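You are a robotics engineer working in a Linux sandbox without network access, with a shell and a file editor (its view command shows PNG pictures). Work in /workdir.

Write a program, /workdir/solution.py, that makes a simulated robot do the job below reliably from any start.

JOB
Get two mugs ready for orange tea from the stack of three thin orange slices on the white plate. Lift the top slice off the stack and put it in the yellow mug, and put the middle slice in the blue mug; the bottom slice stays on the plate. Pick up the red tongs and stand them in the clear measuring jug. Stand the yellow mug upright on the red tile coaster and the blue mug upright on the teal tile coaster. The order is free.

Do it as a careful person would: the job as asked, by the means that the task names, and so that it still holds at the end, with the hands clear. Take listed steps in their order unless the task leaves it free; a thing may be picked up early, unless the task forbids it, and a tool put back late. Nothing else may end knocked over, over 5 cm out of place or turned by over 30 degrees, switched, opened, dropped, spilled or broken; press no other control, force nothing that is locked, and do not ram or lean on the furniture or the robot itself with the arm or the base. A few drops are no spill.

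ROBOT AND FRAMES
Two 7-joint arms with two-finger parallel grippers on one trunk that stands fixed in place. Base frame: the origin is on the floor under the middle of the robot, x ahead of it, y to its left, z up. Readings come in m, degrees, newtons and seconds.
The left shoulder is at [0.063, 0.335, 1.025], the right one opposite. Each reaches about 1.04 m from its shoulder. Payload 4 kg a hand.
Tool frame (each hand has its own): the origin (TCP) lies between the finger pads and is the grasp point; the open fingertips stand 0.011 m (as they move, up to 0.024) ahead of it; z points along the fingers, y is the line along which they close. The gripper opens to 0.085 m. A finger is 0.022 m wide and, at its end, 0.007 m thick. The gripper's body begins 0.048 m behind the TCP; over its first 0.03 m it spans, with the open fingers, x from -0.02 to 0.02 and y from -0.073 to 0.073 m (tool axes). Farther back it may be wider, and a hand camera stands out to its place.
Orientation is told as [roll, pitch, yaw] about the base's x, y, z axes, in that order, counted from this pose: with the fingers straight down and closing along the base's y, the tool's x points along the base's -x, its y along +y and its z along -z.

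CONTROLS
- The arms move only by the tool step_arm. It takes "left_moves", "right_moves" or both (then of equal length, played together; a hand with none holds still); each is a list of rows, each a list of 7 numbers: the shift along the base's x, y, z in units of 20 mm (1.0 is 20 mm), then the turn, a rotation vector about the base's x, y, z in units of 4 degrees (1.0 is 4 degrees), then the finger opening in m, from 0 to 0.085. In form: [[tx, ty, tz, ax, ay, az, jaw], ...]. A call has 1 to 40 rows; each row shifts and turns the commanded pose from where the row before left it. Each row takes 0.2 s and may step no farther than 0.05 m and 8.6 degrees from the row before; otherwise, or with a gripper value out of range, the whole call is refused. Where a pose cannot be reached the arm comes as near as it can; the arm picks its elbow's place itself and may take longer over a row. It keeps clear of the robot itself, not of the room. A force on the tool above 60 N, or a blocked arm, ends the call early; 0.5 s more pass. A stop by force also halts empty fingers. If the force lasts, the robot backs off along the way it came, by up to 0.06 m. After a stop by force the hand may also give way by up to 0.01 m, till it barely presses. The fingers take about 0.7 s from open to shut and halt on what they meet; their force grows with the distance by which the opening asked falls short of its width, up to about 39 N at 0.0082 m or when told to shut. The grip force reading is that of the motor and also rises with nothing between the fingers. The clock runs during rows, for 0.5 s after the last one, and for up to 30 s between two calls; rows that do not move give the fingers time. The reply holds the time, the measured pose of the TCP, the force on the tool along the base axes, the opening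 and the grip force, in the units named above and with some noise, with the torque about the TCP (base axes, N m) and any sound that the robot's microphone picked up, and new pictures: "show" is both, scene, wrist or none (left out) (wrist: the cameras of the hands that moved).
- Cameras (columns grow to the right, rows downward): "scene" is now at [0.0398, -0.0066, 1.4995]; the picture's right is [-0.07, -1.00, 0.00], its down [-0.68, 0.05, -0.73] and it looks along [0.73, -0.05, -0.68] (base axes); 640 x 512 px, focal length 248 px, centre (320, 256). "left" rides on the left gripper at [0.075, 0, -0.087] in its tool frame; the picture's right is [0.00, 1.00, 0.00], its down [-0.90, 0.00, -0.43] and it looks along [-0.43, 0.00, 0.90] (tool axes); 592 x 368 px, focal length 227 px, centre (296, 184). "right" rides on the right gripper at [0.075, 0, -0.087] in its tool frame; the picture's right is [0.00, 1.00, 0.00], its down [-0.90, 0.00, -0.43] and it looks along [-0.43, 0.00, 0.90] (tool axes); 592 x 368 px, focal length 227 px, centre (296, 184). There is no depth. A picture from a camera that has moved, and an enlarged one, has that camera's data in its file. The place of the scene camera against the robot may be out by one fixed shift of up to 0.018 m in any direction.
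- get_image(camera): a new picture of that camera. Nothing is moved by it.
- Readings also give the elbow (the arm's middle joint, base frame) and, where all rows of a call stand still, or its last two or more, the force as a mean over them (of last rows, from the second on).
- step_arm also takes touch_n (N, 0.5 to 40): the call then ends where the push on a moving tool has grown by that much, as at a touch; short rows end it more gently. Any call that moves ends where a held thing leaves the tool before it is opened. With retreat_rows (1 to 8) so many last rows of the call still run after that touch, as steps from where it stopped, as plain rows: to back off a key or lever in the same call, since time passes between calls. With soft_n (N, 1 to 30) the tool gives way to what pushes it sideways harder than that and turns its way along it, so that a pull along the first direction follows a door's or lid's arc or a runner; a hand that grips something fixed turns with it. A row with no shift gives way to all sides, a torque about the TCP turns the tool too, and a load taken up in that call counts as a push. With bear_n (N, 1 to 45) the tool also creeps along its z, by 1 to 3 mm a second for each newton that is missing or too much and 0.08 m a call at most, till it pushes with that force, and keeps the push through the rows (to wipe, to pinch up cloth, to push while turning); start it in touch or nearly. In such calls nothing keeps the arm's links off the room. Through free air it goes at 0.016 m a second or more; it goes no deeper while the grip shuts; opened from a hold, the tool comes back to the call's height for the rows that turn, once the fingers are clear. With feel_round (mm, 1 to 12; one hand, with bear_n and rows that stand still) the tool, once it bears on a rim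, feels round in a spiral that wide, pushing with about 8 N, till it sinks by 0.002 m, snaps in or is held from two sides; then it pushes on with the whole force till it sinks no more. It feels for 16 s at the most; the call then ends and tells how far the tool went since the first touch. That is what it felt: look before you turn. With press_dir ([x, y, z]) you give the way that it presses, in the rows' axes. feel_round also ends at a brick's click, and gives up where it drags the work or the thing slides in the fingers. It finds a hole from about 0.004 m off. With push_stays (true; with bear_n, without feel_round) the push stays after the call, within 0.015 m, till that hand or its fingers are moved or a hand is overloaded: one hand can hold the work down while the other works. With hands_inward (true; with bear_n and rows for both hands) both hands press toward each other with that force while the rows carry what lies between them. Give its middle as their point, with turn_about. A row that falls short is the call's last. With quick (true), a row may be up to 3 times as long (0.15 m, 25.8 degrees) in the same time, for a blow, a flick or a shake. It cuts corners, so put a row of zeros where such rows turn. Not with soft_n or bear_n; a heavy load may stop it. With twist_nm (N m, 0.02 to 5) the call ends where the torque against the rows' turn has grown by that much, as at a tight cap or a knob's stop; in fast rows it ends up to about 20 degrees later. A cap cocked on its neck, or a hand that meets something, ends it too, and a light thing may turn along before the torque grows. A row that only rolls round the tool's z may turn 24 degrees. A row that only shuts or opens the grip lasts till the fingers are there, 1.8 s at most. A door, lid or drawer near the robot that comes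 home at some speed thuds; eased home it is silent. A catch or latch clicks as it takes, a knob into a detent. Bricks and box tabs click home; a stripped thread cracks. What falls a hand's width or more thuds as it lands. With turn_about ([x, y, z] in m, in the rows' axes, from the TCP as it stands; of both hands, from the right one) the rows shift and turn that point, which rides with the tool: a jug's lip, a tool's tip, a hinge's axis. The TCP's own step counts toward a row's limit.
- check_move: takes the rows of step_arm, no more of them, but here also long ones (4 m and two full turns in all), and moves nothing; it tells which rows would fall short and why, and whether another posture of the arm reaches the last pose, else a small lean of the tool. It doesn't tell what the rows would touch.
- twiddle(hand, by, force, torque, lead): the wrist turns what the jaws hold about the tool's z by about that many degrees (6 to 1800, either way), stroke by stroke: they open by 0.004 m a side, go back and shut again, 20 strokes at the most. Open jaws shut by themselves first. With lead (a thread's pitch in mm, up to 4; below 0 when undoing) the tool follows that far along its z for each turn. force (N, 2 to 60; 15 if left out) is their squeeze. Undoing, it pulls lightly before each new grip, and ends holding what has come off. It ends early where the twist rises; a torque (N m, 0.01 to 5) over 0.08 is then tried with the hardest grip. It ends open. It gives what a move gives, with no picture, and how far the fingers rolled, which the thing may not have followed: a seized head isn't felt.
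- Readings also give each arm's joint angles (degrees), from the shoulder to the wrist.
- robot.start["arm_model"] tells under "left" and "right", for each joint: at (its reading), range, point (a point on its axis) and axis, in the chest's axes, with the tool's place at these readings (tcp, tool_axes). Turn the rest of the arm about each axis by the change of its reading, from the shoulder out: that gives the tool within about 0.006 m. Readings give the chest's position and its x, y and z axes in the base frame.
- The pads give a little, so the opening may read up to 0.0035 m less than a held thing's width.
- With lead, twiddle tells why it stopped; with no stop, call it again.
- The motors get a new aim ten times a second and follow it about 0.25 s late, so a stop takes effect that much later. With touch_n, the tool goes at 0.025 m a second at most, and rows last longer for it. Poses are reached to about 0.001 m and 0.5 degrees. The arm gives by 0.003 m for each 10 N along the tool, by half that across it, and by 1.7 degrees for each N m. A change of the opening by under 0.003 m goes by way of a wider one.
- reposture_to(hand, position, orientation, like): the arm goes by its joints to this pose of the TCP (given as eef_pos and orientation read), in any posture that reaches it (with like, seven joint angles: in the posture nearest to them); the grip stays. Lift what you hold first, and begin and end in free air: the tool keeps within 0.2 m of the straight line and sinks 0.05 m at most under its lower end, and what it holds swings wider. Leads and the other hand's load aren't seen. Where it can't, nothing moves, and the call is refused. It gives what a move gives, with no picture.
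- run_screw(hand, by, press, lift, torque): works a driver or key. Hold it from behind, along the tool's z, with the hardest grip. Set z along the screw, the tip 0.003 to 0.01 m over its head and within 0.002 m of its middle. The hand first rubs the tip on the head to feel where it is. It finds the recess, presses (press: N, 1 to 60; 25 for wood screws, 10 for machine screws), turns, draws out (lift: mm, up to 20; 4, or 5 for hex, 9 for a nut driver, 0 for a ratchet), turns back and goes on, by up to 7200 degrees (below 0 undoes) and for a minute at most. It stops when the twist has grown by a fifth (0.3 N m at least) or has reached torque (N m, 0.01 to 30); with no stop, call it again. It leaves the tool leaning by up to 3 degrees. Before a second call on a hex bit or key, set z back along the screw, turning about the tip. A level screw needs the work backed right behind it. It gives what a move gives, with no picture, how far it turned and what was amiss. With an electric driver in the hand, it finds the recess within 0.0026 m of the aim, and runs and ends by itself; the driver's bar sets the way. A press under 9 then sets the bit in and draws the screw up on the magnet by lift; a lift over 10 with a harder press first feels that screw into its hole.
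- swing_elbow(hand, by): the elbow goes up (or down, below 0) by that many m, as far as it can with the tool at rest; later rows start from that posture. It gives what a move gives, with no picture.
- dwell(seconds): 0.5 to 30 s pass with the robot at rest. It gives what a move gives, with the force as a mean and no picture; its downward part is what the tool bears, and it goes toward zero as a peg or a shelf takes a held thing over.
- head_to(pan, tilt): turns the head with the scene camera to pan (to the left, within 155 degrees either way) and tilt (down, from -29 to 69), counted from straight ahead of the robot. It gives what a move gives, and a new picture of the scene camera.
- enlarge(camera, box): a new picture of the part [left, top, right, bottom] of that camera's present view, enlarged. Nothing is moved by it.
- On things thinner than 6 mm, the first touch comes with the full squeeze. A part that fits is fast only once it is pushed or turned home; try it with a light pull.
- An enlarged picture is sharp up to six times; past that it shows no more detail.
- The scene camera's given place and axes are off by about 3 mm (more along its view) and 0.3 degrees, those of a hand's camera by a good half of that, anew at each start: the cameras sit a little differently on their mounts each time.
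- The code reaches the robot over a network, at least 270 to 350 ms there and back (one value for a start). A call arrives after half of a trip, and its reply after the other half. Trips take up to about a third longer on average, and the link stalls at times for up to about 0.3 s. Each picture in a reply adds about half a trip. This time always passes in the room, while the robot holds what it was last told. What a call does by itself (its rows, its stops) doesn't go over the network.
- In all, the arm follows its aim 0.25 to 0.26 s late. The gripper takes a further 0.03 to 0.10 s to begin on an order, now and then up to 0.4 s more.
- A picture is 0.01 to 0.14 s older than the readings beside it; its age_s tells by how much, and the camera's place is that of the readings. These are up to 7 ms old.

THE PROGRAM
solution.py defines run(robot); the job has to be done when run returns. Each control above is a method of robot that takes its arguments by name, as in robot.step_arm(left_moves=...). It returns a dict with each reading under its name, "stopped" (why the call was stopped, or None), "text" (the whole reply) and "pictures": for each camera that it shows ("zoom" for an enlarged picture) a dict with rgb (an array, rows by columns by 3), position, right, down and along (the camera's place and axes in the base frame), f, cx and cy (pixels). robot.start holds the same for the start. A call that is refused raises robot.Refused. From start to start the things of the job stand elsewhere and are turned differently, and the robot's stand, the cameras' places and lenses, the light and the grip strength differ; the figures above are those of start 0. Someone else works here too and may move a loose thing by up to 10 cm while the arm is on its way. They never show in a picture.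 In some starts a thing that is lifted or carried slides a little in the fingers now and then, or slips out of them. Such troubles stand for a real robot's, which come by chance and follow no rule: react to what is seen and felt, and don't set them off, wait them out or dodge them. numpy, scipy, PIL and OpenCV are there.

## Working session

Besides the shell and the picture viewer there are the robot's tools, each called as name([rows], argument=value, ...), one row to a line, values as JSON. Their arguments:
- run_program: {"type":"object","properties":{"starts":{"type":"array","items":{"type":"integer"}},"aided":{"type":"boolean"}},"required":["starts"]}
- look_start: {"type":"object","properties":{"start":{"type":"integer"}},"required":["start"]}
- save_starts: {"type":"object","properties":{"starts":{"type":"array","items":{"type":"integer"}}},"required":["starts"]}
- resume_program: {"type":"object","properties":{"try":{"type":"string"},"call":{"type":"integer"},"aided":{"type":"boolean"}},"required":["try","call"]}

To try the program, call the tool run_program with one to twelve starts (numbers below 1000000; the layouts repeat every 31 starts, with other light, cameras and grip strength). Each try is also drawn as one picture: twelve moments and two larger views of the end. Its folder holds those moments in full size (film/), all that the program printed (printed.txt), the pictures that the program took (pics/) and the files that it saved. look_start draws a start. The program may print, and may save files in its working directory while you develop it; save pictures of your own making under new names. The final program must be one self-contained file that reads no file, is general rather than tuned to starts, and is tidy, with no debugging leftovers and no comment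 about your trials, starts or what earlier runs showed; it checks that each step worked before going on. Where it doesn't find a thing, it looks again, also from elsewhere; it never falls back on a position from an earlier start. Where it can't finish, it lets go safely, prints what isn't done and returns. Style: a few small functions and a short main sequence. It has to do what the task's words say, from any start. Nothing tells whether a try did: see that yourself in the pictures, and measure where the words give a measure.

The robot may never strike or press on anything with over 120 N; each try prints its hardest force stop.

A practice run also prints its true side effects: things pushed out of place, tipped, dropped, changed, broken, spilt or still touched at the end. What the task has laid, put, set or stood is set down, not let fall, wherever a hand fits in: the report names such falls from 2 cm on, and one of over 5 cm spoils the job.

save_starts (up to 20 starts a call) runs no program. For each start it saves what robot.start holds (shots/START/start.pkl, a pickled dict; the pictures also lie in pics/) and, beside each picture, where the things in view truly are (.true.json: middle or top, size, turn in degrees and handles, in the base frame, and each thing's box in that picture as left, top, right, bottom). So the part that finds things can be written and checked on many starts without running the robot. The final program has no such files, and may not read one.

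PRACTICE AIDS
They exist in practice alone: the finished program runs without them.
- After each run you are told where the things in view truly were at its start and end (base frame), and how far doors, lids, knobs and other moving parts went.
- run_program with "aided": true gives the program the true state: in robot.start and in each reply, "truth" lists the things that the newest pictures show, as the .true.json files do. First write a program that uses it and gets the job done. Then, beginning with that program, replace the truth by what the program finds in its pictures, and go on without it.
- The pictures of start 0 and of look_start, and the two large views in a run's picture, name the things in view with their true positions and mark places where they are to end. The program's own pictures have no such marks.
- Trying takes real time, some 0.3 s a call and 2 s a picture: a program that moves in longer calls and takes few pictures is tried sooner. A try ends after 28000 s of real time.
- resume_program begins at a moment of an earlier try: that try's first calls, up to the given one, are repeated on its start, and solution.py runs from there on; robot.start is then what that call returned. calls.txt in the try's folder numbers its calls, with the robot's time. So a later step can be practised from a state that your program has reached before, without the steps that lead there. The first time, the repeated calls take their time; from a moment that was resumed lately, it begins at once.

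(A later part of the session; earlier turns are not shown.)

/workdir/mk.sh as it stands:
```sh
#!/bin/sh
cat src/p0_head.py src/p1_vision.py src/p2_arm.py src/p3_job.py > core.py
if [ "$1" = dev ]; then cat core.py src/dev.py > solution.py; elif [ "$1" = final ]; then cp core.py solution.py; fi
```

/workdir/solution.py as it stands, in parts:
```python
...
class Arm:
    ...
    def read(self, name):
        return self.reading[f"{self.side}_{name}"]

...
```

run_program(starts=[165,166,167,168,169,170,171,172,173,174], aided=true)

```text
start 165: the program ran to its end; ended at 697 s after 253 calls; force stops 0; side effects: none; picture: runs/039_start165/film.png
truly, at the start (base frame, m): orange slice middle [0.56, -0.48, 0.9], turned 90.0 degrees; mug middle [0.549, 0.06, 0.92], turned -167.0 degrees; orange slice middle [0.56, -0.48, 0.892], turned 90.0 degrees; mug middle [0.542, -0.278, 0.92], turned -170.0 degrees; tongs middle [0.739, 0.147, 0.89], turned -47.0 degrees; measuring jug middle [0.503, 0.266, 0.947], turned 70.0 degrees; tile coaster middle [0.611, -0.125, 0.879], turned -93.0 degrees; tile coaster middle [0.769, -0.468, 0.879], turned 156.0 degrees; orange slice middle [0.56, -0.48, 0.884], turned 90.0 degrees; fruit plate middle [0.577, -0.45, 0.884], turned 90.0 degrees
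truly, at the end (base frame, m): mug middle [0.594, -0.128, 0.928], turned -171.0 degrees; mug middle [0.753, -0.469, 0.928], turned -173.0 degrees; tongs middle [0.529, 0.277, 1.009], turned -120.0 degrees; measuring jug middle [0.503, 0.265, 0.947], turned 70.0 degrees; tile coaster middle [0.611, -0.125, 0.879], turned -94.0 degrees; tile coaster middle [0.769, -0.468, 0.879], turned 156.0 degrees; coffee bag middle [0.62, -1.04, 0.937], turned 75.0 degrees; repellent bottle middle [0.58, 0.585, 0.953], turned 16.0 degrees; candle jar lid middle [0.675, 0.57, 0.97], turned 90.0 degrees; hand gel bottle middle [0.585, 0.51, 0.975], turned -18.0 degrees; citronella candle jar middle [0.675, 0.57, 0.925], turned 90.0 degrees
truly, parts that move: cutlery top drawer slides from 0 (shut) to 425 (open) mm: 0 at the start, 0 to 0 on the way, 0 at the end; plate drawer slides from 0 (shut) to 425 (open) mm: 0 at the start, 0 to 0 on the way, 0 at the end; linen top drawer slides from 0 (shut) to 425 (open) mm: 0 at the start, 0 to 0 on the way, 0 at the end
Trouble: the slice is not between the fingers.
Trouble: the slice is not between the fingers.
Trouble: the slice is not between the fingers.
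Not done: nothing

start 166: the program ran to its end; ended at 623 s after 218 calls; force stops 0; side effects: none; picture: runs/039_start166/film.png
truly, at the start (base frame, m): orange slice middle [0.652, -0.36, 0.9], turned 90.0 degrees; mug middle [0.468, 0.12, 0.92], turned -163.0 degrees; orange slice middle [0.652, -0.36, 0.892], turned 90.0 degrees; mug middle [0.553, -0.1, 0.92], turned 128.0 degrees; tongs middle [0.792, 0.147, 0.89], turned 95.0 degrees; measuring jug middle [0.57, 0.299, 0.947], turned -137.0 degrees; tile coaster middle [0.897, 0.127, 0.879], turned 106.0 degrees; tile coaster middle [0.93, -0.009, 0.879], turned -56.0 degrees
truly, at the end (base frame, m): orange slice middle [0.895, 0.129, 0.893], turned 117.0 degrees; mug middle [0.878, 0.128, 0.928], turned 177.0 degrees; mug middle [0.936, 0.005, 0.928], turned 65.0 degrees; tongs middle [0.638, 0.353, 1.007], turned -38.0 degrees; measuring jug middle [0.594, 0.349, 0.947], turned -134.0 degrees; tile coaster middle [0.897, 0.127, 0.879], turned 106.0 degrees; tile coaster middle [0.93, -0.009, 0.879], turned -56.0 degrees; coffee bag middle [0.62, -0.99, 0.937], turned 75.0 degrees; repellent bottle middle [0.58, 0.635, 0.953], turned 16.0 degrees; candle jar lid middle [0.675, 0.62, 0.97], turned 90.0 degrees; hand gel bottle middle [0.585, 0.56, 0.975], turned -18.0 degrees; citronella candle jar middle [0.675, 0.62, 0.925], turned 90.0 degrees; tea tin lid middle [0.652, 0.54, 0.948], turned 90.0 degrees
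truly, parts that move: plate drawer slides from 0 (shut) to 425 (open) mm: 0 at the start, 0 to 0 on the way, 0 at the end; cutlery top drawer slides from 0 (shut) to 425 (open) mm: 0 at the start, 0 to 0 on the way, 0 at the end; linen top drawer slides from 0 (shut) to 425 (open) mm: 0 at the start, 0 to 0 on the way, 0 at the end
Trouble: the slice is not between the fingers.
Trouble: the slice is not between the fingers.
Not done: nothing

start 167: the program ran to its end; ended at 426 s after 152 calls; force stops 0; side effects: none; picture: runs/039_start167/film.png
truly, at the start (base frame, m): orange slice middle [0.515, -0.36, 0.9], turned 90.0 degrees; mug middle [0.478, 0.141, 0.92], turned -89.0 degrees; orange slice middle [0.515, -0.36, 0.892], turned 90.0 degrees; mug middle [0.543, -0.09, 0.92], turned -162.0 degrees; tongs middle [0.731, 0.268, 0.89], turned -53.0 degrees; measuring jug middle [0.47, 0.345, 0.947], turned -110.0 degrees; tile coaster middle [0.843, 0.063, 0.879], turned -4.0 degrees; tile coaster middle [0.768, -0.114, 0.879], turned 76.0 degrees; fruit plate middle [0.532, -0.33, 0.884], turned 90.0 degrees; orange slice middle [0.515, -0.36, 0.884], turned 90.0 degrees
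truly, at the end (base frame, m): orange slice middle [0.845, 0.062, 0.893], turned 39.0 degrees; mug middle [0.832, 0.05, 0.928], turned -136.0 degrees; mug middle [0.748, -0.119, 0.928], turned -166.0 degrees; tongs middle [0.474, 0.32, 1.009], turned 108.0 degrees; measuring jug middle [0.47, 0.346, 0.947], turned -110.0 degrees; tile coaster middle [0.843, 0.063, 0.879], turned -4.0 degrees; tile coaster middle [0.768, -0.114, 0.879], turned 76.0 degrees; coffee bag middle [0.62, -0.99, 0.937], turned 75.0 degrees; repellent bottle middle [0.58, 0.635, 0.953], turned 16.0 degrees; candle jar lid middle [0.675, 0.62, 0.97], turned 90.0 degrees; hand gel bottle middle [0.585, 0.56, 0.975], turned -18.0 degrees; citronella candle jar middle [0.675, 0.62, 0.925], turned 90.0 degrees; tea tin lid middle [0.652, 0.54, 0.948], turned 90.0 degrees
truly, parts that move: plate drawer slides from 0 (shut) to 425 (open) mm: 0 at the start, 0 to 0 on the way, 0 at the end; cutlery top drawer slides from 0 (shut) to 425 (open) mm: 0 at the start, 0 to 0 on the way, 0 at the end; linen top drawer slides from 0 (shut) to 425 (open) mm: 0 at the start, 0 to 0 on the way, 0 at the end
Not done: nothing

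start 168: the program ran to its end; ended at 677 s after 234 calls; force stops 0; side effects: none; picture: runs/039_start168/film.png
truly, at the start (base frame, m): orange slice middle [0.494, -0.41, 0.9], turned 90.0 degrees; mug middle [0.473, 0.079, 0.92], turned -127.0 degrees; orange slice middle [0.494, -0.41, 0.892], turned 90.0 degrees; mug middle [0.446, -0.142, 0.92], turned -93.0 degrees; tongs middle [0.669, 0.25, 0.89], turned -69.0 degrees; measuring jug middle [0.481, 0.281, 0.947], turned -138.0 degrees; tile coaster middle [0.755, 0.038, 0.879], turned -124.0 degrees; tile coaster middle [0.567, -0.096, 0.879], turned 178.0 degrees; fruit plate middle [0.511, -0.38, 0.884], turned 90.0 degrees; orange slice middle [0.494, -0.41, 0.884], turned 90.0 degrees
truly, at the end (base frame, m): orange slice middle [0.756, 0.04, 0.893], turned 69.0 degrees; mug middle [0.741, 0.031, 0.928], turned -148.0 degrees; mug middle [0.568, -0.113, 0.928], turned -87.0 degrees; tongs middle [0.489, 0.248, 1.012], turned 106.0 degrees; measuring jug middle [0.481, 0.281, 0.947], turned -138.0 degrees; tile coaster middle [0.755, 0.038, 0.879], turned -124.0 degrees; tile coaster middle [0.567, -0.096, 0.879], turned 178.0 degrees; coffee bag middle [0.62, -1.04, 0.937], turned 75.0 degrees; repellent bottle middle [0.58, 0.585, 0.953], turned 16.0 degrees; candle jar lid middle [0.675, 0.57, 0.97], turned 90.0 degrees; hand gel bottle middle [0.585, 0.51, 0.975], turned -18.0 degrees; citronella candle jar middle [0.675, 0.57, 0.925], turned 90.0 degrees
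truly, parts that move: plate drawer slides from 0 (shut) to 425 (open) mm: 0 at the start, 0 to 0 on the way, 0 at the end; cutlery top drawer slides from 0 (shut) to 425 (open) mm: 0 at the start, 0 to 0 on the way, 0 at the end; linen top drawer slides from 0 (shut) to 425 (open) mm: 0 at the start, 0 to 0 on the way, 0 at the end
Trouble: the yellow mug has slid down in the fingers.
Trouble: the left arm fell short or was stopped: stopped in row 6 (left hand): the held thing left the tool; the commanded pose is now the measured one.
Trouble: the left arm fell short or was stopped: stopped in row 6 (left hand): the held thing left the tool; the commanded pose is now the measured one.
Not done: nothing

start 169: the program ran to its end; ended at 515 s after 185 calls; force stops 0; side effects: none; picture: runs/039_start169/film.png
truly, at the start (base frame, m): orange slice middle [0.717, -0.41, 0.9], turned 90.0 degrees; mug middle [0.511, -0.016, 0.92], turned -24.0 degrees; orange slice middle [0.717, -0.41, 0.892], turned 90.0 degrees; mug middle [0.674, -0.111, 0.92], turned 89.0 degrees; tongs middle [0.891, 0.092, 0.89], turned -69.0 degrees; measuring jug middle [0.653, 0.292, 0.947], turned 58.0 degrees; tile coaster middle [0.708, 0.081, 0.879], turned 91.0 degrees; tile coaster middle [0.944, -0.138, 0.879], turned 144.0 degrees
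truly, at the end (base frame, m): mug middle [0.721, 0.074, 0.928], turned -24.0 degrees; mug middle [0.957, -0.126, 0.928], turned 37.0 degrees; tongs middle [0.685, 0.276, 1.009], turned -164.0 degrees; measuring jug middle [0.652, 0.291, 0.947], turned 58.0 degrees; tile coaster middle [0.708, 0.081, 0.879], turned 91.0 degrees; tile coaster middle [0.944, -0.138, 0.879], turned 144.0 degrees; coffee bag middle [0.62, -1.04, 0.937], turned 75.0 degrees; repellent bottle middle [0.58, 0.585, 0.953], turned 16.0 degrees; candle jar lid middle [0.675, 0.57, 0.97], turned 90.0 degrees; hand gel bottle middle [0.585, 0.51, 0.975], turned -18.0 degrees; citronella candle jar middle [0.675, 0.57, 0.925], turned 90.0 degrees
truly, parts that move: plate drawer slides from 0 (shut) to 425 (open) mm: 0 at the start, 0 to 0 on the way, 0 at the end; cutlery top drawer slides from 0 (shut) to 425 (open) mm: 0 at the start, 0 to 0 on the way, 0 at the end
Trouble: the right arm fell short or was stopped: stopped in row 5 (right hand): the held thing left the tool; the commanded pose is now the measured one.
Not done: nothing

start 170: the program ran to its end; ended at 534 s after 187 calls; force stops 0; side effects: none; picture: runs/039_start170/film.png
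truly, at the start (base frame, m): orange slice middle [0.56, -0.332, 0.9], turned 90.0 degrees; mug middle [0.532, 0.154, 0.92], turned -7.0 degrees; orange slice middle [0.56, -0.332, 0.892], turned 90.0 degrees; mug middle [0.446, -0.081, 0.92], turned -87.0 degrees; tongs middle [0.718, 0.426, 0.89], turned 107.0 degrees; measuring jug middle [0.517, 0.408, 0.947], turned -71.0 degrees; tile coaster middle [0.77, 0.092, 0.879], turned -48.0 degrees; tile coaster middle [0.857, -0.055, 0.879], turned -162.0 degrees; fruit plate middle [0.577, -0.302, 0.884], turned 90.0 degrees; orange slice middle [0.56, -0.332, 0.884], turned 90.0 degrees
truly, at the end (base frame, m): orange slice middle [0.766, 0.092, 0.893], turned 101.0 degrees; mug middle [0.784, 0.093, 0.928], turned 2.0 degrees; mug middle [0.872, -0.065, 0.928], turned -27.0 degrees; tongs middle [0.515, 0.382, 1.008], turned 115.0 degrees; measuring jug middle [0.517, 0.408, 0.947], turned -70.0 degrees; tile coaster middle [0.77, 0.092, 0.879], turned -48.0 degrees; tile coaster middle [0.857, -0.055, 0.879], turned -162.0 degrees; repellent bottle middle [0.58, 0.735, 0.953], turned 16.0 degrees; coffee bag middle [0.62, -0.89, 0.937], turned 75.0 degrees; candle jar lid middle [0.675, 0.72, 0.97], turned 90.0 degrees; hand gel bottle middle [0.585, 0.66, 0.975], turned -18.0 degrees; citronella candle jar middle [0.675, 0.72, 0.925], turned 90.0 degrees; tea tin lid middle [0.652, 0.64, 0.948], turned 90.0 degrees; tea tin middle [0.652, 0.64, 0.914], turned 90.0 degrees; rattan tray middle [0.72, 0.69, 0.902], turned -180.0 degrees; wrapped papaya gift soap middle [0.79, -0.91, 0.885], turned -165.0 degrees
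truly, parts that move: cutlery top drawer slides from 0 (shut) to 425 (open) mm: 0 at the start, 0 to 0 on the way, 0 at the end; plate drawer slides from 0 (shut) to 425 (open) mm: 0 at the start, 0 to 0 on the way, 0 at the end
Trouble: the right arm fell short or was stopped: stopped in row 8 (right hand): the held thing left the tool; the commanded pose is now the measured one.
Not done: nothing

start 171: the program ran to its end; ended at 424 s after 152 calls; force stops 0; side effects: none; picture: runs/039_start171/film.png
truly, at the start (base frame, m): orange slice middle [0.593, -0.31, 0.9], turned 90.0 degrees; mug middle [0.527, 0.213, 0.92], turned -4.0 degrees; orange slice middle [0.593, -0.31, 0.892], turned 90.0 degrees; mug middle [0.573, -0.046, 0.92], turned 175.0 degrees; tongs middle [0.77, 0.381, 0.89], turned 67.0 degrees; measuring jug middle [0.482, 0.432, 0.947], turned 91.0 degrees; tile coaster middle [0.835, 0.03, 0.879], turned 119.0 degrees; tile coaster middle [0.818, -0.12, 0.879], turned 68.0 degrees
truly, at the end (base frame, m): orange slice middle [0.833, 0.03, 0.893], turned 98.0 degrees; mug middle [0.851, 0.031, 0.928], turned 0.0 degrees; mug middle [0.801, -0.117, 0.928], turned 175.0 degrees; tongs middle [0.496, 0.455, 1.008], turned -89.0 degrees; measuring jug middle [0.481, 0.432, 0.947], turned 91.0 degrees; tile coaster middle [0.835, 0.03, 0.879], turned 119.0 degrees; tile coaster middle [0.818, -0.12, 0.879], turned 68.0 degrees; coffee bag middle [0.62, -0.94, 0.937], turned 75.0 degrees; repellent bottle middle [0.58, 0.685, 0.953], turned 16.0 degrees; candle jar lid middle [0.675, 0.67, 0.97], turned 90.0 degrees; hand gel bottle middle [0.585, 0.61, 0.975], turned -18.0 degrees; citronella candle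 jar middle [0.675, 0.67, 0.925], turned 90.0 degrees; tea tin lid middle [0.652, 0.59, 0.948], turned 90.0 degrees; tea tin middle [0.652, 0.59, 0.914], turned 90.0 degrees; rattan tray middle [0.72, 0.64, 0.902], turned -180.0 degrees
truly, parts that move: plate drawer slides from 0 (shut) to 425 (open) mm: 0 at the start, 0 to 0 on the way, 0 at the end; linen top drawer slides from 0 (shut) to 425 (open) mm: 0 at the start, 0 to 0 on the way, 0 at the end
Not done: nothing

start 172: the program ran to its end; ended at 538 s after 188 calls; force stops 0; side effects: none; picture: runs/039_start172/film.png
truly, at the start (base frame, m): orange slice middle [0.56, -0.442, 0.9], turned 90.0 degrees; mug middle [0.509, -0.049, 0.92], turned -173.0 degrees; orange slice middle [0.56, -0.442, 0.892], turned 90.0 degrees; mug middle [0.481, -0.181, 0.92], turned -96.0 degrees; tongs middle [0.825, 0.187, 0.89], turned -95.0 degrees; measuring jug middle [0.503, 0.153, 0.947], turned -146.0 degrees; tile coaster middle [0.711, 0.084, 0.879], turned 9.0 degrees; tile coaster middle [0.691, -0.052, 0.879], turned 77.0 degrees
truly, at the end (base frame, m): mug middle [0.694, 0.084, 0.928], turned 178.0 degrees; orange slice middle [0.69, -0.053, 0.893], turned 114.0 degrees; mug middle [0.696, -0.07, 0.928], turned -72.0 degrees; tongs middle [0.521, 0.123, 1.01], turned 115.0 degrees; measuring jug middle [0.503, 0.153, 0.947], turned -146.0 degrees; tile coaster middle [0.711, 0.084, 0.879], turned 9.0 degrees; tile coaster middle [0.691, -0.052, 0.879], turned 77.0 degrees; coffee bag middle [0.62, -0.99, 0.937], turned 75.0 degrees; repellent bottle middle [0.58, 0.635, 0.953], turned 16.0 degrees; candle jar lid middle [0.675, 0.62, 0.97], turned 90.0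 degrees; hand gel bottle middle [0.585, 0.56, 0.975], turned -18.0 degrees; citronella candle jar middle [0.675, 0.62, 0.925], turned 90.0 degrees; tea tin lid middle [0.652, 0.54, 0.948], turned 90.0 degrees
truly, parts that move: cutlery top drawer slides from 0 (shut) to 425 (open) mm: 0 at the start, 0 to 0 on the way, 0 at the end; plate drawer slides from 0 (shut) to 425 (open) mm: 0 at the start, 0 to 0 on the way, 0 at the end
Trouble: the right arm fell short or was stopped: stopped in row 5 (right hand): the held thing left the tool; the commanded pose is now the measured one.
Not done: nothing

start 173: the program ran to its end; ended at 424 s after 154 calls; force stops 0; side effects: none; picture: runs/039_start173/film.png
truly, at the start (base frame, m): orange slice middle [0.56, -0.414, 0.9], turned 90.0 degrees; mug middle [0.481, 0.026, 0.92], turned -15.0 degrees; orange slice middle [0.56, -0.414, 0.892], turned 90.0 degrees; mug middle [0.544, -0.174, 0.92], turned 53.0 degrees; tongs middle [0.624, 0.135, 0.89], turned -91.0 degrees; measuring jug middle [0.491, 0.311, 0.947], turned -70.0 degrees; tile coaster middle [0.786, 0.1, 0.879], turned 23.0 degrees; tile coaster middle [0.802, -0.289, 0.879], turned 28.0 degrees
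truly, at the end (base frame, m): orange slice middle [0.786, 0.1, 0.893], turned 94.0 degrees; mug middle [0.803, 0.097, 0.928], turned -12.0 degrees; mug middle [0.814, -0.274, 0.928], turned 45.0 degrees; tongs middle [0.517, 0.35, 1.009], turned -120.0 degrees; measuring jug middle [0.491, 0.311, 0.947], turned -70.0 degrees; tile coaster middle [0.786, 0.1, 0.879], turned 23.0 degrees; tile coaster middle [0.802, -0.289, 0.879], turned 28.0 degrees; coffee bag middle [0.62, -0.94, 0.937], turned 75.0 degrees; repellent bottle middle [0.58, 0.685, 0.953], turned 16.0 degrees; candle jar lid middle [0.675, 0.67, 0.97], turned 90.0 degrees; hand gel bottle middle [0.585, 0.61, 0.975], turned -18.0 degrees; citronella candle jar middle [0.675, 0.67, 0.925], turned 90.0 degrees; tea tin lid middle [0.652, 0.59, 0.948], turned 90.0 degrees; tea tin middle [0.652, 0.59, 0.914], turned 90.0 degrees; rattan tray middle [0.72, 0.64, 0.902], turned -180.0 degrees
truly, parts that move: cutlery top drawer slides from 0 (shut) to 425 (open) mm: 0 at the start, 0 to 0 on the way, 0 at the end; plate drawer slides from 0 (shut) to 425 (open) mm: 0 at the start, 0 to 0 on the way, 0 at the end; linen top drawer slides from 0 (shut) to 425 (open) mm: 0 at the start, 0 to 0 on the way, 0 at the end
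Not done: nothing

start 174: the program ran to its end; ended at 420 s after 152 calls; force stops 0; side effects: none; picture: runs/039_start174/film.png
truly, at the start (base frame, m): orange slice middle [0.669, -0.36, 0.9], turned 90.0 degrees; mug middle [0.57, 0.07, 0.92], turned -173.0 degrees; orange slice middle [0.669, -0.36, 0.892], turned 90.0 degrees; mug middle [0.477, -0.203, 0.92], turned -61.0 degrees; tongs middle [0.773, 0.303, 0.89], turned -46.0 degrees; measuring jug middle [0.567, 0.226, 0.947], turned 100.0 degrees; tile coaster middle [0.799, -0.09, 0.879], turned 158.0 degrees; tile coaster middle [0.887, -0.254, 0.879], turned -166.0 degrees
truly, at the end (base frame, m): mug middle [0.781, -0.09, 0.928], turned 180.0 degrees; mug middle [0.903, -0.262, 0.928], turned -25.0 degrees; tongs middle [0.601, 0.237, 1.008], turned -121.0 degrees; measuring jug middle [0.567, 0.226, 0.947], turned 100.0 degrees; tile coaster middle [0.799, -0.09, 0.879], turned 158.0 degrees; tile coaster middle [0.887, -0.254, 0.879], turned -166.0 degrees; coffee bag middle [0.62, -0.99, 0.937], turned 75.0 degrees; repellent bottle middle [0.58, 0.635, 0.953], turned 16.0 degrees; candle jar lid middle [0.675, 0.62, 0.97], turned 90.0 degrees; hand gel bottle middle [0.585, 0.56, 0.975], turned -18.0 degrees; citronella candle jar middle [0.675, 0.62, 0.925], turned 90.0 degrees; tea tin lid middle [0.652, 0.54, 0.948], turned 90.0 degrees
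truly, parts that move: plate drawer slides from 0 (shut) to 425 (open) mm: 0 at the start, 0 to 0 on the way, 0 at the end; cutlery top drawer slides from 0 (shut) to 425 (open) mm: 0 at the start, 0 to 0 on the way, 0 at the end
Not done: nothing
```

```bash
cd /workdir; for d in runs/039_*; do echo -n "${d#runs/}: "; grep -h "jaw 0.05[5-7] \|ERRAND\|TROUBLE" $d/log.txt | awk '$4==2 || $1=="ERRAND" || $1=="TROUBLE"' | sed -E 's/.*jaw 0.0(5[0-9]) w 0.0([0-9.]*) g ([0-9.]*).*/\1:\2:\3/; s/ERRAND a slice in the (.).*/|S\1/; s/ERRAND the (.).*/|\1/; s/TROUBLE.*left the tool.*/LOST/; s/TROUBLE.*/T/' | tr '\n' ' '; echo; done; for s in 169 170 172; do echo == $s; grep -n -B9 -A3 "TROUBLE.*left the tool" runs/039_start$s/log.txt | grep -v "  F " | cut -c1-170; done
```

```text
039_start165: |Sy 57:593:0.1 57:568:0.1 T |Sy 56:563:0.3 56:568:0.4 T |Sy 56:568:0.9 56:563:2.0 |Sb 57:573:0.6 57:572:0.7 T |Sb 56:568:2.4 |b |y |t 
039_start166: |Sy 57:565:0.1 57:571:0.2 T |Sy 56:570:1.2 56:587:0.0 T |Sy 56:564:2.5 |Sb 57:568:3.8 |b |y |t 
039_start167: |Sy 57:567:3.5 |Sb 57:565:3.6 |y |b |t 
039_start168: |Sy 57:573:1.7 |Sb 57:573:3.9 |y T |y LOST |y |b LOST |b |t 
039_start169: |Sy 57:577:2.6 |Sb 57:577:1.5 LOST |Sb 57:577:2.5 |b |y |t 
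039_start170: |Sy 57:572:2.5 |Sb 57:578:2.2 LOST |Sb 57:576:2.6 |b |y |t 
039_start171: |Sy 57:574:2.3 |Sb 57:578:2.9 |y |b |t 
039_start172: |Sy 57:576:2.8 LOST |Sy 57:569:4.3 |Sb 57:568:4.5 |y |b |t 
039_start173: |Sy 57:582:2.1 |Sb 57:575:0.9 57:572:1.8 |b |y |t 
039_start174: |Sy 57:578:1.9 |Sb 57:576:2.5 |b |y |t 
== 169
107-48 t137 r 10 touch [ 0.719 -0.408  0.912] err [-0.6 -0.6 -0.4] jaw 0.080 w 0.0808 g 0.0 F [0 -0 -0] J [-14 51 -9 52 -1 71 54] 
108-49 t138 r 3 touch [ 0.719 -0.407  0.91 ] err [-1.3 -1.1 -0.3] jaw 0.080 w 0.0808 g 0.1 F [-0 -0 -1] J [-14 51 -9 53 -1 70 54] 
109-50 t140 r 2  [ 0.72  -0.408  0.91 ] err [-0.3 -1.2 -0.2] jaw 0.067 w 0.0670 g 0.1 F [-0 0 1] J [-14 52 -9 52 -1 71 54] 
110-51 t141 r 2  [ 0.72  -0.408  0.911] err [-0.3 -1.3 0.2] jaw 0.057 w 0.0577 g 1.5 F [0 -1 0] J [-14 52 -9 52 -1 71 54] 
111-52 t143 r 5  [ 0.719 -0.407  0.936] err [-1.2 -0.3 0.9] jaw 0.057 w 0.0577 g 1.6 F [-1 -0 -0] J [-14 50 -9 50 -1 74 54] 
112-      T orange slice [0.717, -0.409, 0.918] yaw 90.0 tilt 0 [0.914, 0.922] tool [-6.3 0.2 17.5]
113-  PLACE [ 0.675 -0.129  0.992] az45 t10 xaz45 0.0s
114-53 t145 r 28  [ 0.664 -0.415  0.936] err [88.0 -270.3 -76.0] jaw 0.057 w 0.0566 g 0.2 F [1 -1 1] J [-17 42 -10 66 -1 66 56] stopped in row 5 (right hand): the held th
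115-      T orange slice [0.68, -0.414, 0.892] yaw 90.0 tilt 0 [0.888, 0.896] tool [3.8 10.0 45.9]
116:TROUBLE the right arm fell short or was stopped: stopped in row 5 (right hand): the held thing left the tool; the commanded pose is now the measured one
117-54 t146 r 2  [ 0.665 -0.415  0.936] err [0.5 0.5 -0.1] jaw 0.080 w 0.0808 g 0.1 F [0 0 0] J [-17 42 -10 66 -1 66 56] 
118-55 t149 r 11  [ 0.624 -0.456  1.012] err [0.8 1.0 0.5] jaw 0.080 w 0.0808 g 0.1 F [1 -1 -0] J [-23 36 -11 65 -2 75 60] 
119-  PLACE [ 0.675 -0.129  0.992] az45 t10 xaz45 0.0s
== 170
116-  PLACE [ 0.445 -0.062  0.991] az0 t0 xaz60 0.0s
117-53 t150 r 16  [ 0.547 -0.018  1.01 ] err [0.6 1.6 -0.5] jaw 0.057 w 0.0578 g 1.4 F [-0 -0 -0] J [26 40 -16 56 11 85 21] 
118-      T orange slice [0.547, -0.018, 0.993] yaw 90.0 tilt 0 [0.988, 0.997] tool [0.3 -0.2 17.3]
119-54 t151 r 1 look [ 0.547 -0.018  1.011] err [0.6 1.3 -0.1] jaw 0.057 w 0.0578 g 1.7 F [-0 -0 0] J [26 40 -16 56 11 85 22] 
122-  PLACE [ 0.445 -0.062  0.991] az0 t0 xaz60 0.0s
123-55 t154 r 14  [ 0.52  -0.142  1.011] err [75.0 -79.3 -0.2] jaw 0.057 w 0.0568 g 0.1 F [0 0 0] J [12 29 -17 77 8 76 31] stopped in row 8 (right hand): the held thing l
124-      T orange slice [0.524, -0.133, 0.879] yaw 83.0 tilt 0 [0.875, 0.883] tool [10.1 -1.2 131.6]
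125:TROUBLE the right arm fell short or was stopped: stopped in row 8 (right hand): the held thing left the tool; the commanded pose is now the measured one
126-56 t156 r 2  [ 0.52  -0.141  1.011] err [0.4 0.4 0.5] jaw 0.080 w 0.0807 g 0.2 F [0 -1 0] J [12 28 -17 77 8 76 31] 
127-57 t159 r 12  [ 0.484 -0.206  1.085] err [1.2 0.5 -0.7] jaw 0.080 w 0.0807 g 0.2 F [1 -0 0] J [5 19 -17 78 6 84 39] 
128-  PLACE [ 0.445 -0.062  0.991] az0 t0 xaz60 0.0s
== 172
56-      T orange slice [0.633, -0.039, 0.993] yaw 90.0 tilt 0 [0.989, 0.997] tool [-0.9 0.3 16.7]
57-23 t69 r 1 look [ 0.634 -0.038  1.01 ] err [-1.3 0.5 -0.8] jaw 0.057 w 0.0576 g 2.8 F [-1 0 0] J [24 53 -14 31 11 97 -16] 
62-  PLACE [ 0.526 -0.048  0.991] az0 t0 xaz15 0.0s
63-24 t72 r 14  [ 0.602 -0.1    1.01 ] err [76.2 -51.6 -0.5] jaw 0.057 w 0.0568 g 0.1 F [0 0 -0] J [16 42 -17 53 12 86 -15] stopped in row 5 (right hand): the held thing 
64-      T orange slice [0.603, -0.095, 0.879] yaw 114.0 tilt 0 [0.875, 0.883] tool [2.6 -5.3 131.3]
65:TROUBLE the right arm fell short or was stopped: stopped in row 5 (right hand): the held thing left the tool; the commanded pose is now the measured one
66-25 t73 r 2  [ 0.601 -0.098  1.01 ] err [-0.7 1.8 -0.8] jaw 0.080 w 0.0810 g 0.1 F [0 0 -1] J [16 42 -17 53 12 86 -15] 
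67-26 t76 r 12  [ 0.528 -0.118  1.084] err [-1.1 1.5 -1.0] jaw 0.080 w 0.0810 g 0.1 F [-1 0 1] J [15 30 -18 61 9 90 -16] 
68-  PLACE [ 0.526 -0.048  0.991] az0 t0 xaz15 0.0s
```

```bash
cd /workdir && ./mk.sh final && cp -r src src_040 && python3 - <<'E'
import ast, re
s=open('solution.py').read(); t=ast.parse(s)
names=set(re.findall(r'\b\w+\b',s))
defs=[n.name for n in ast.walk(t) if isinstance(n,(ast.FunctionDef,ast.ClassDef))]
glob=[x.id for n in t.body if isinstance(n,ast.Assign) for tg in n.targets for x in ast.walk(tg) if isinstance(x,ast.Name)]
print("unused:",[d for d in set(defs+glob) if len(re.findall(r'\b'+d+r'\b',s))<2])
print(len(s.splitlines()), "lines; max width", max(map(len,s.splitlines())))
print([l for l in s.splitlines() if re.search(r'truth|open\(|pickle|sleep|debug|start \d',l)])
E
python3 -c "import solution"; tail -5 solution.py
```

```text
unused: ['__post_init__']
1352 lines; max width 130
[]
        while errand := next_errand([*slices, *mugs, tongs]):
            cell.survey(thorough=not errand.carry_out())
    except (Trouble, robot.Refused) as trouble:
        print(f"Giving up: {trouble}.")
    print("Not done:", ", ".join(errand.words for errand in (*slices, *mugs, tongs) if not errand.done()) or "nothing")
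```

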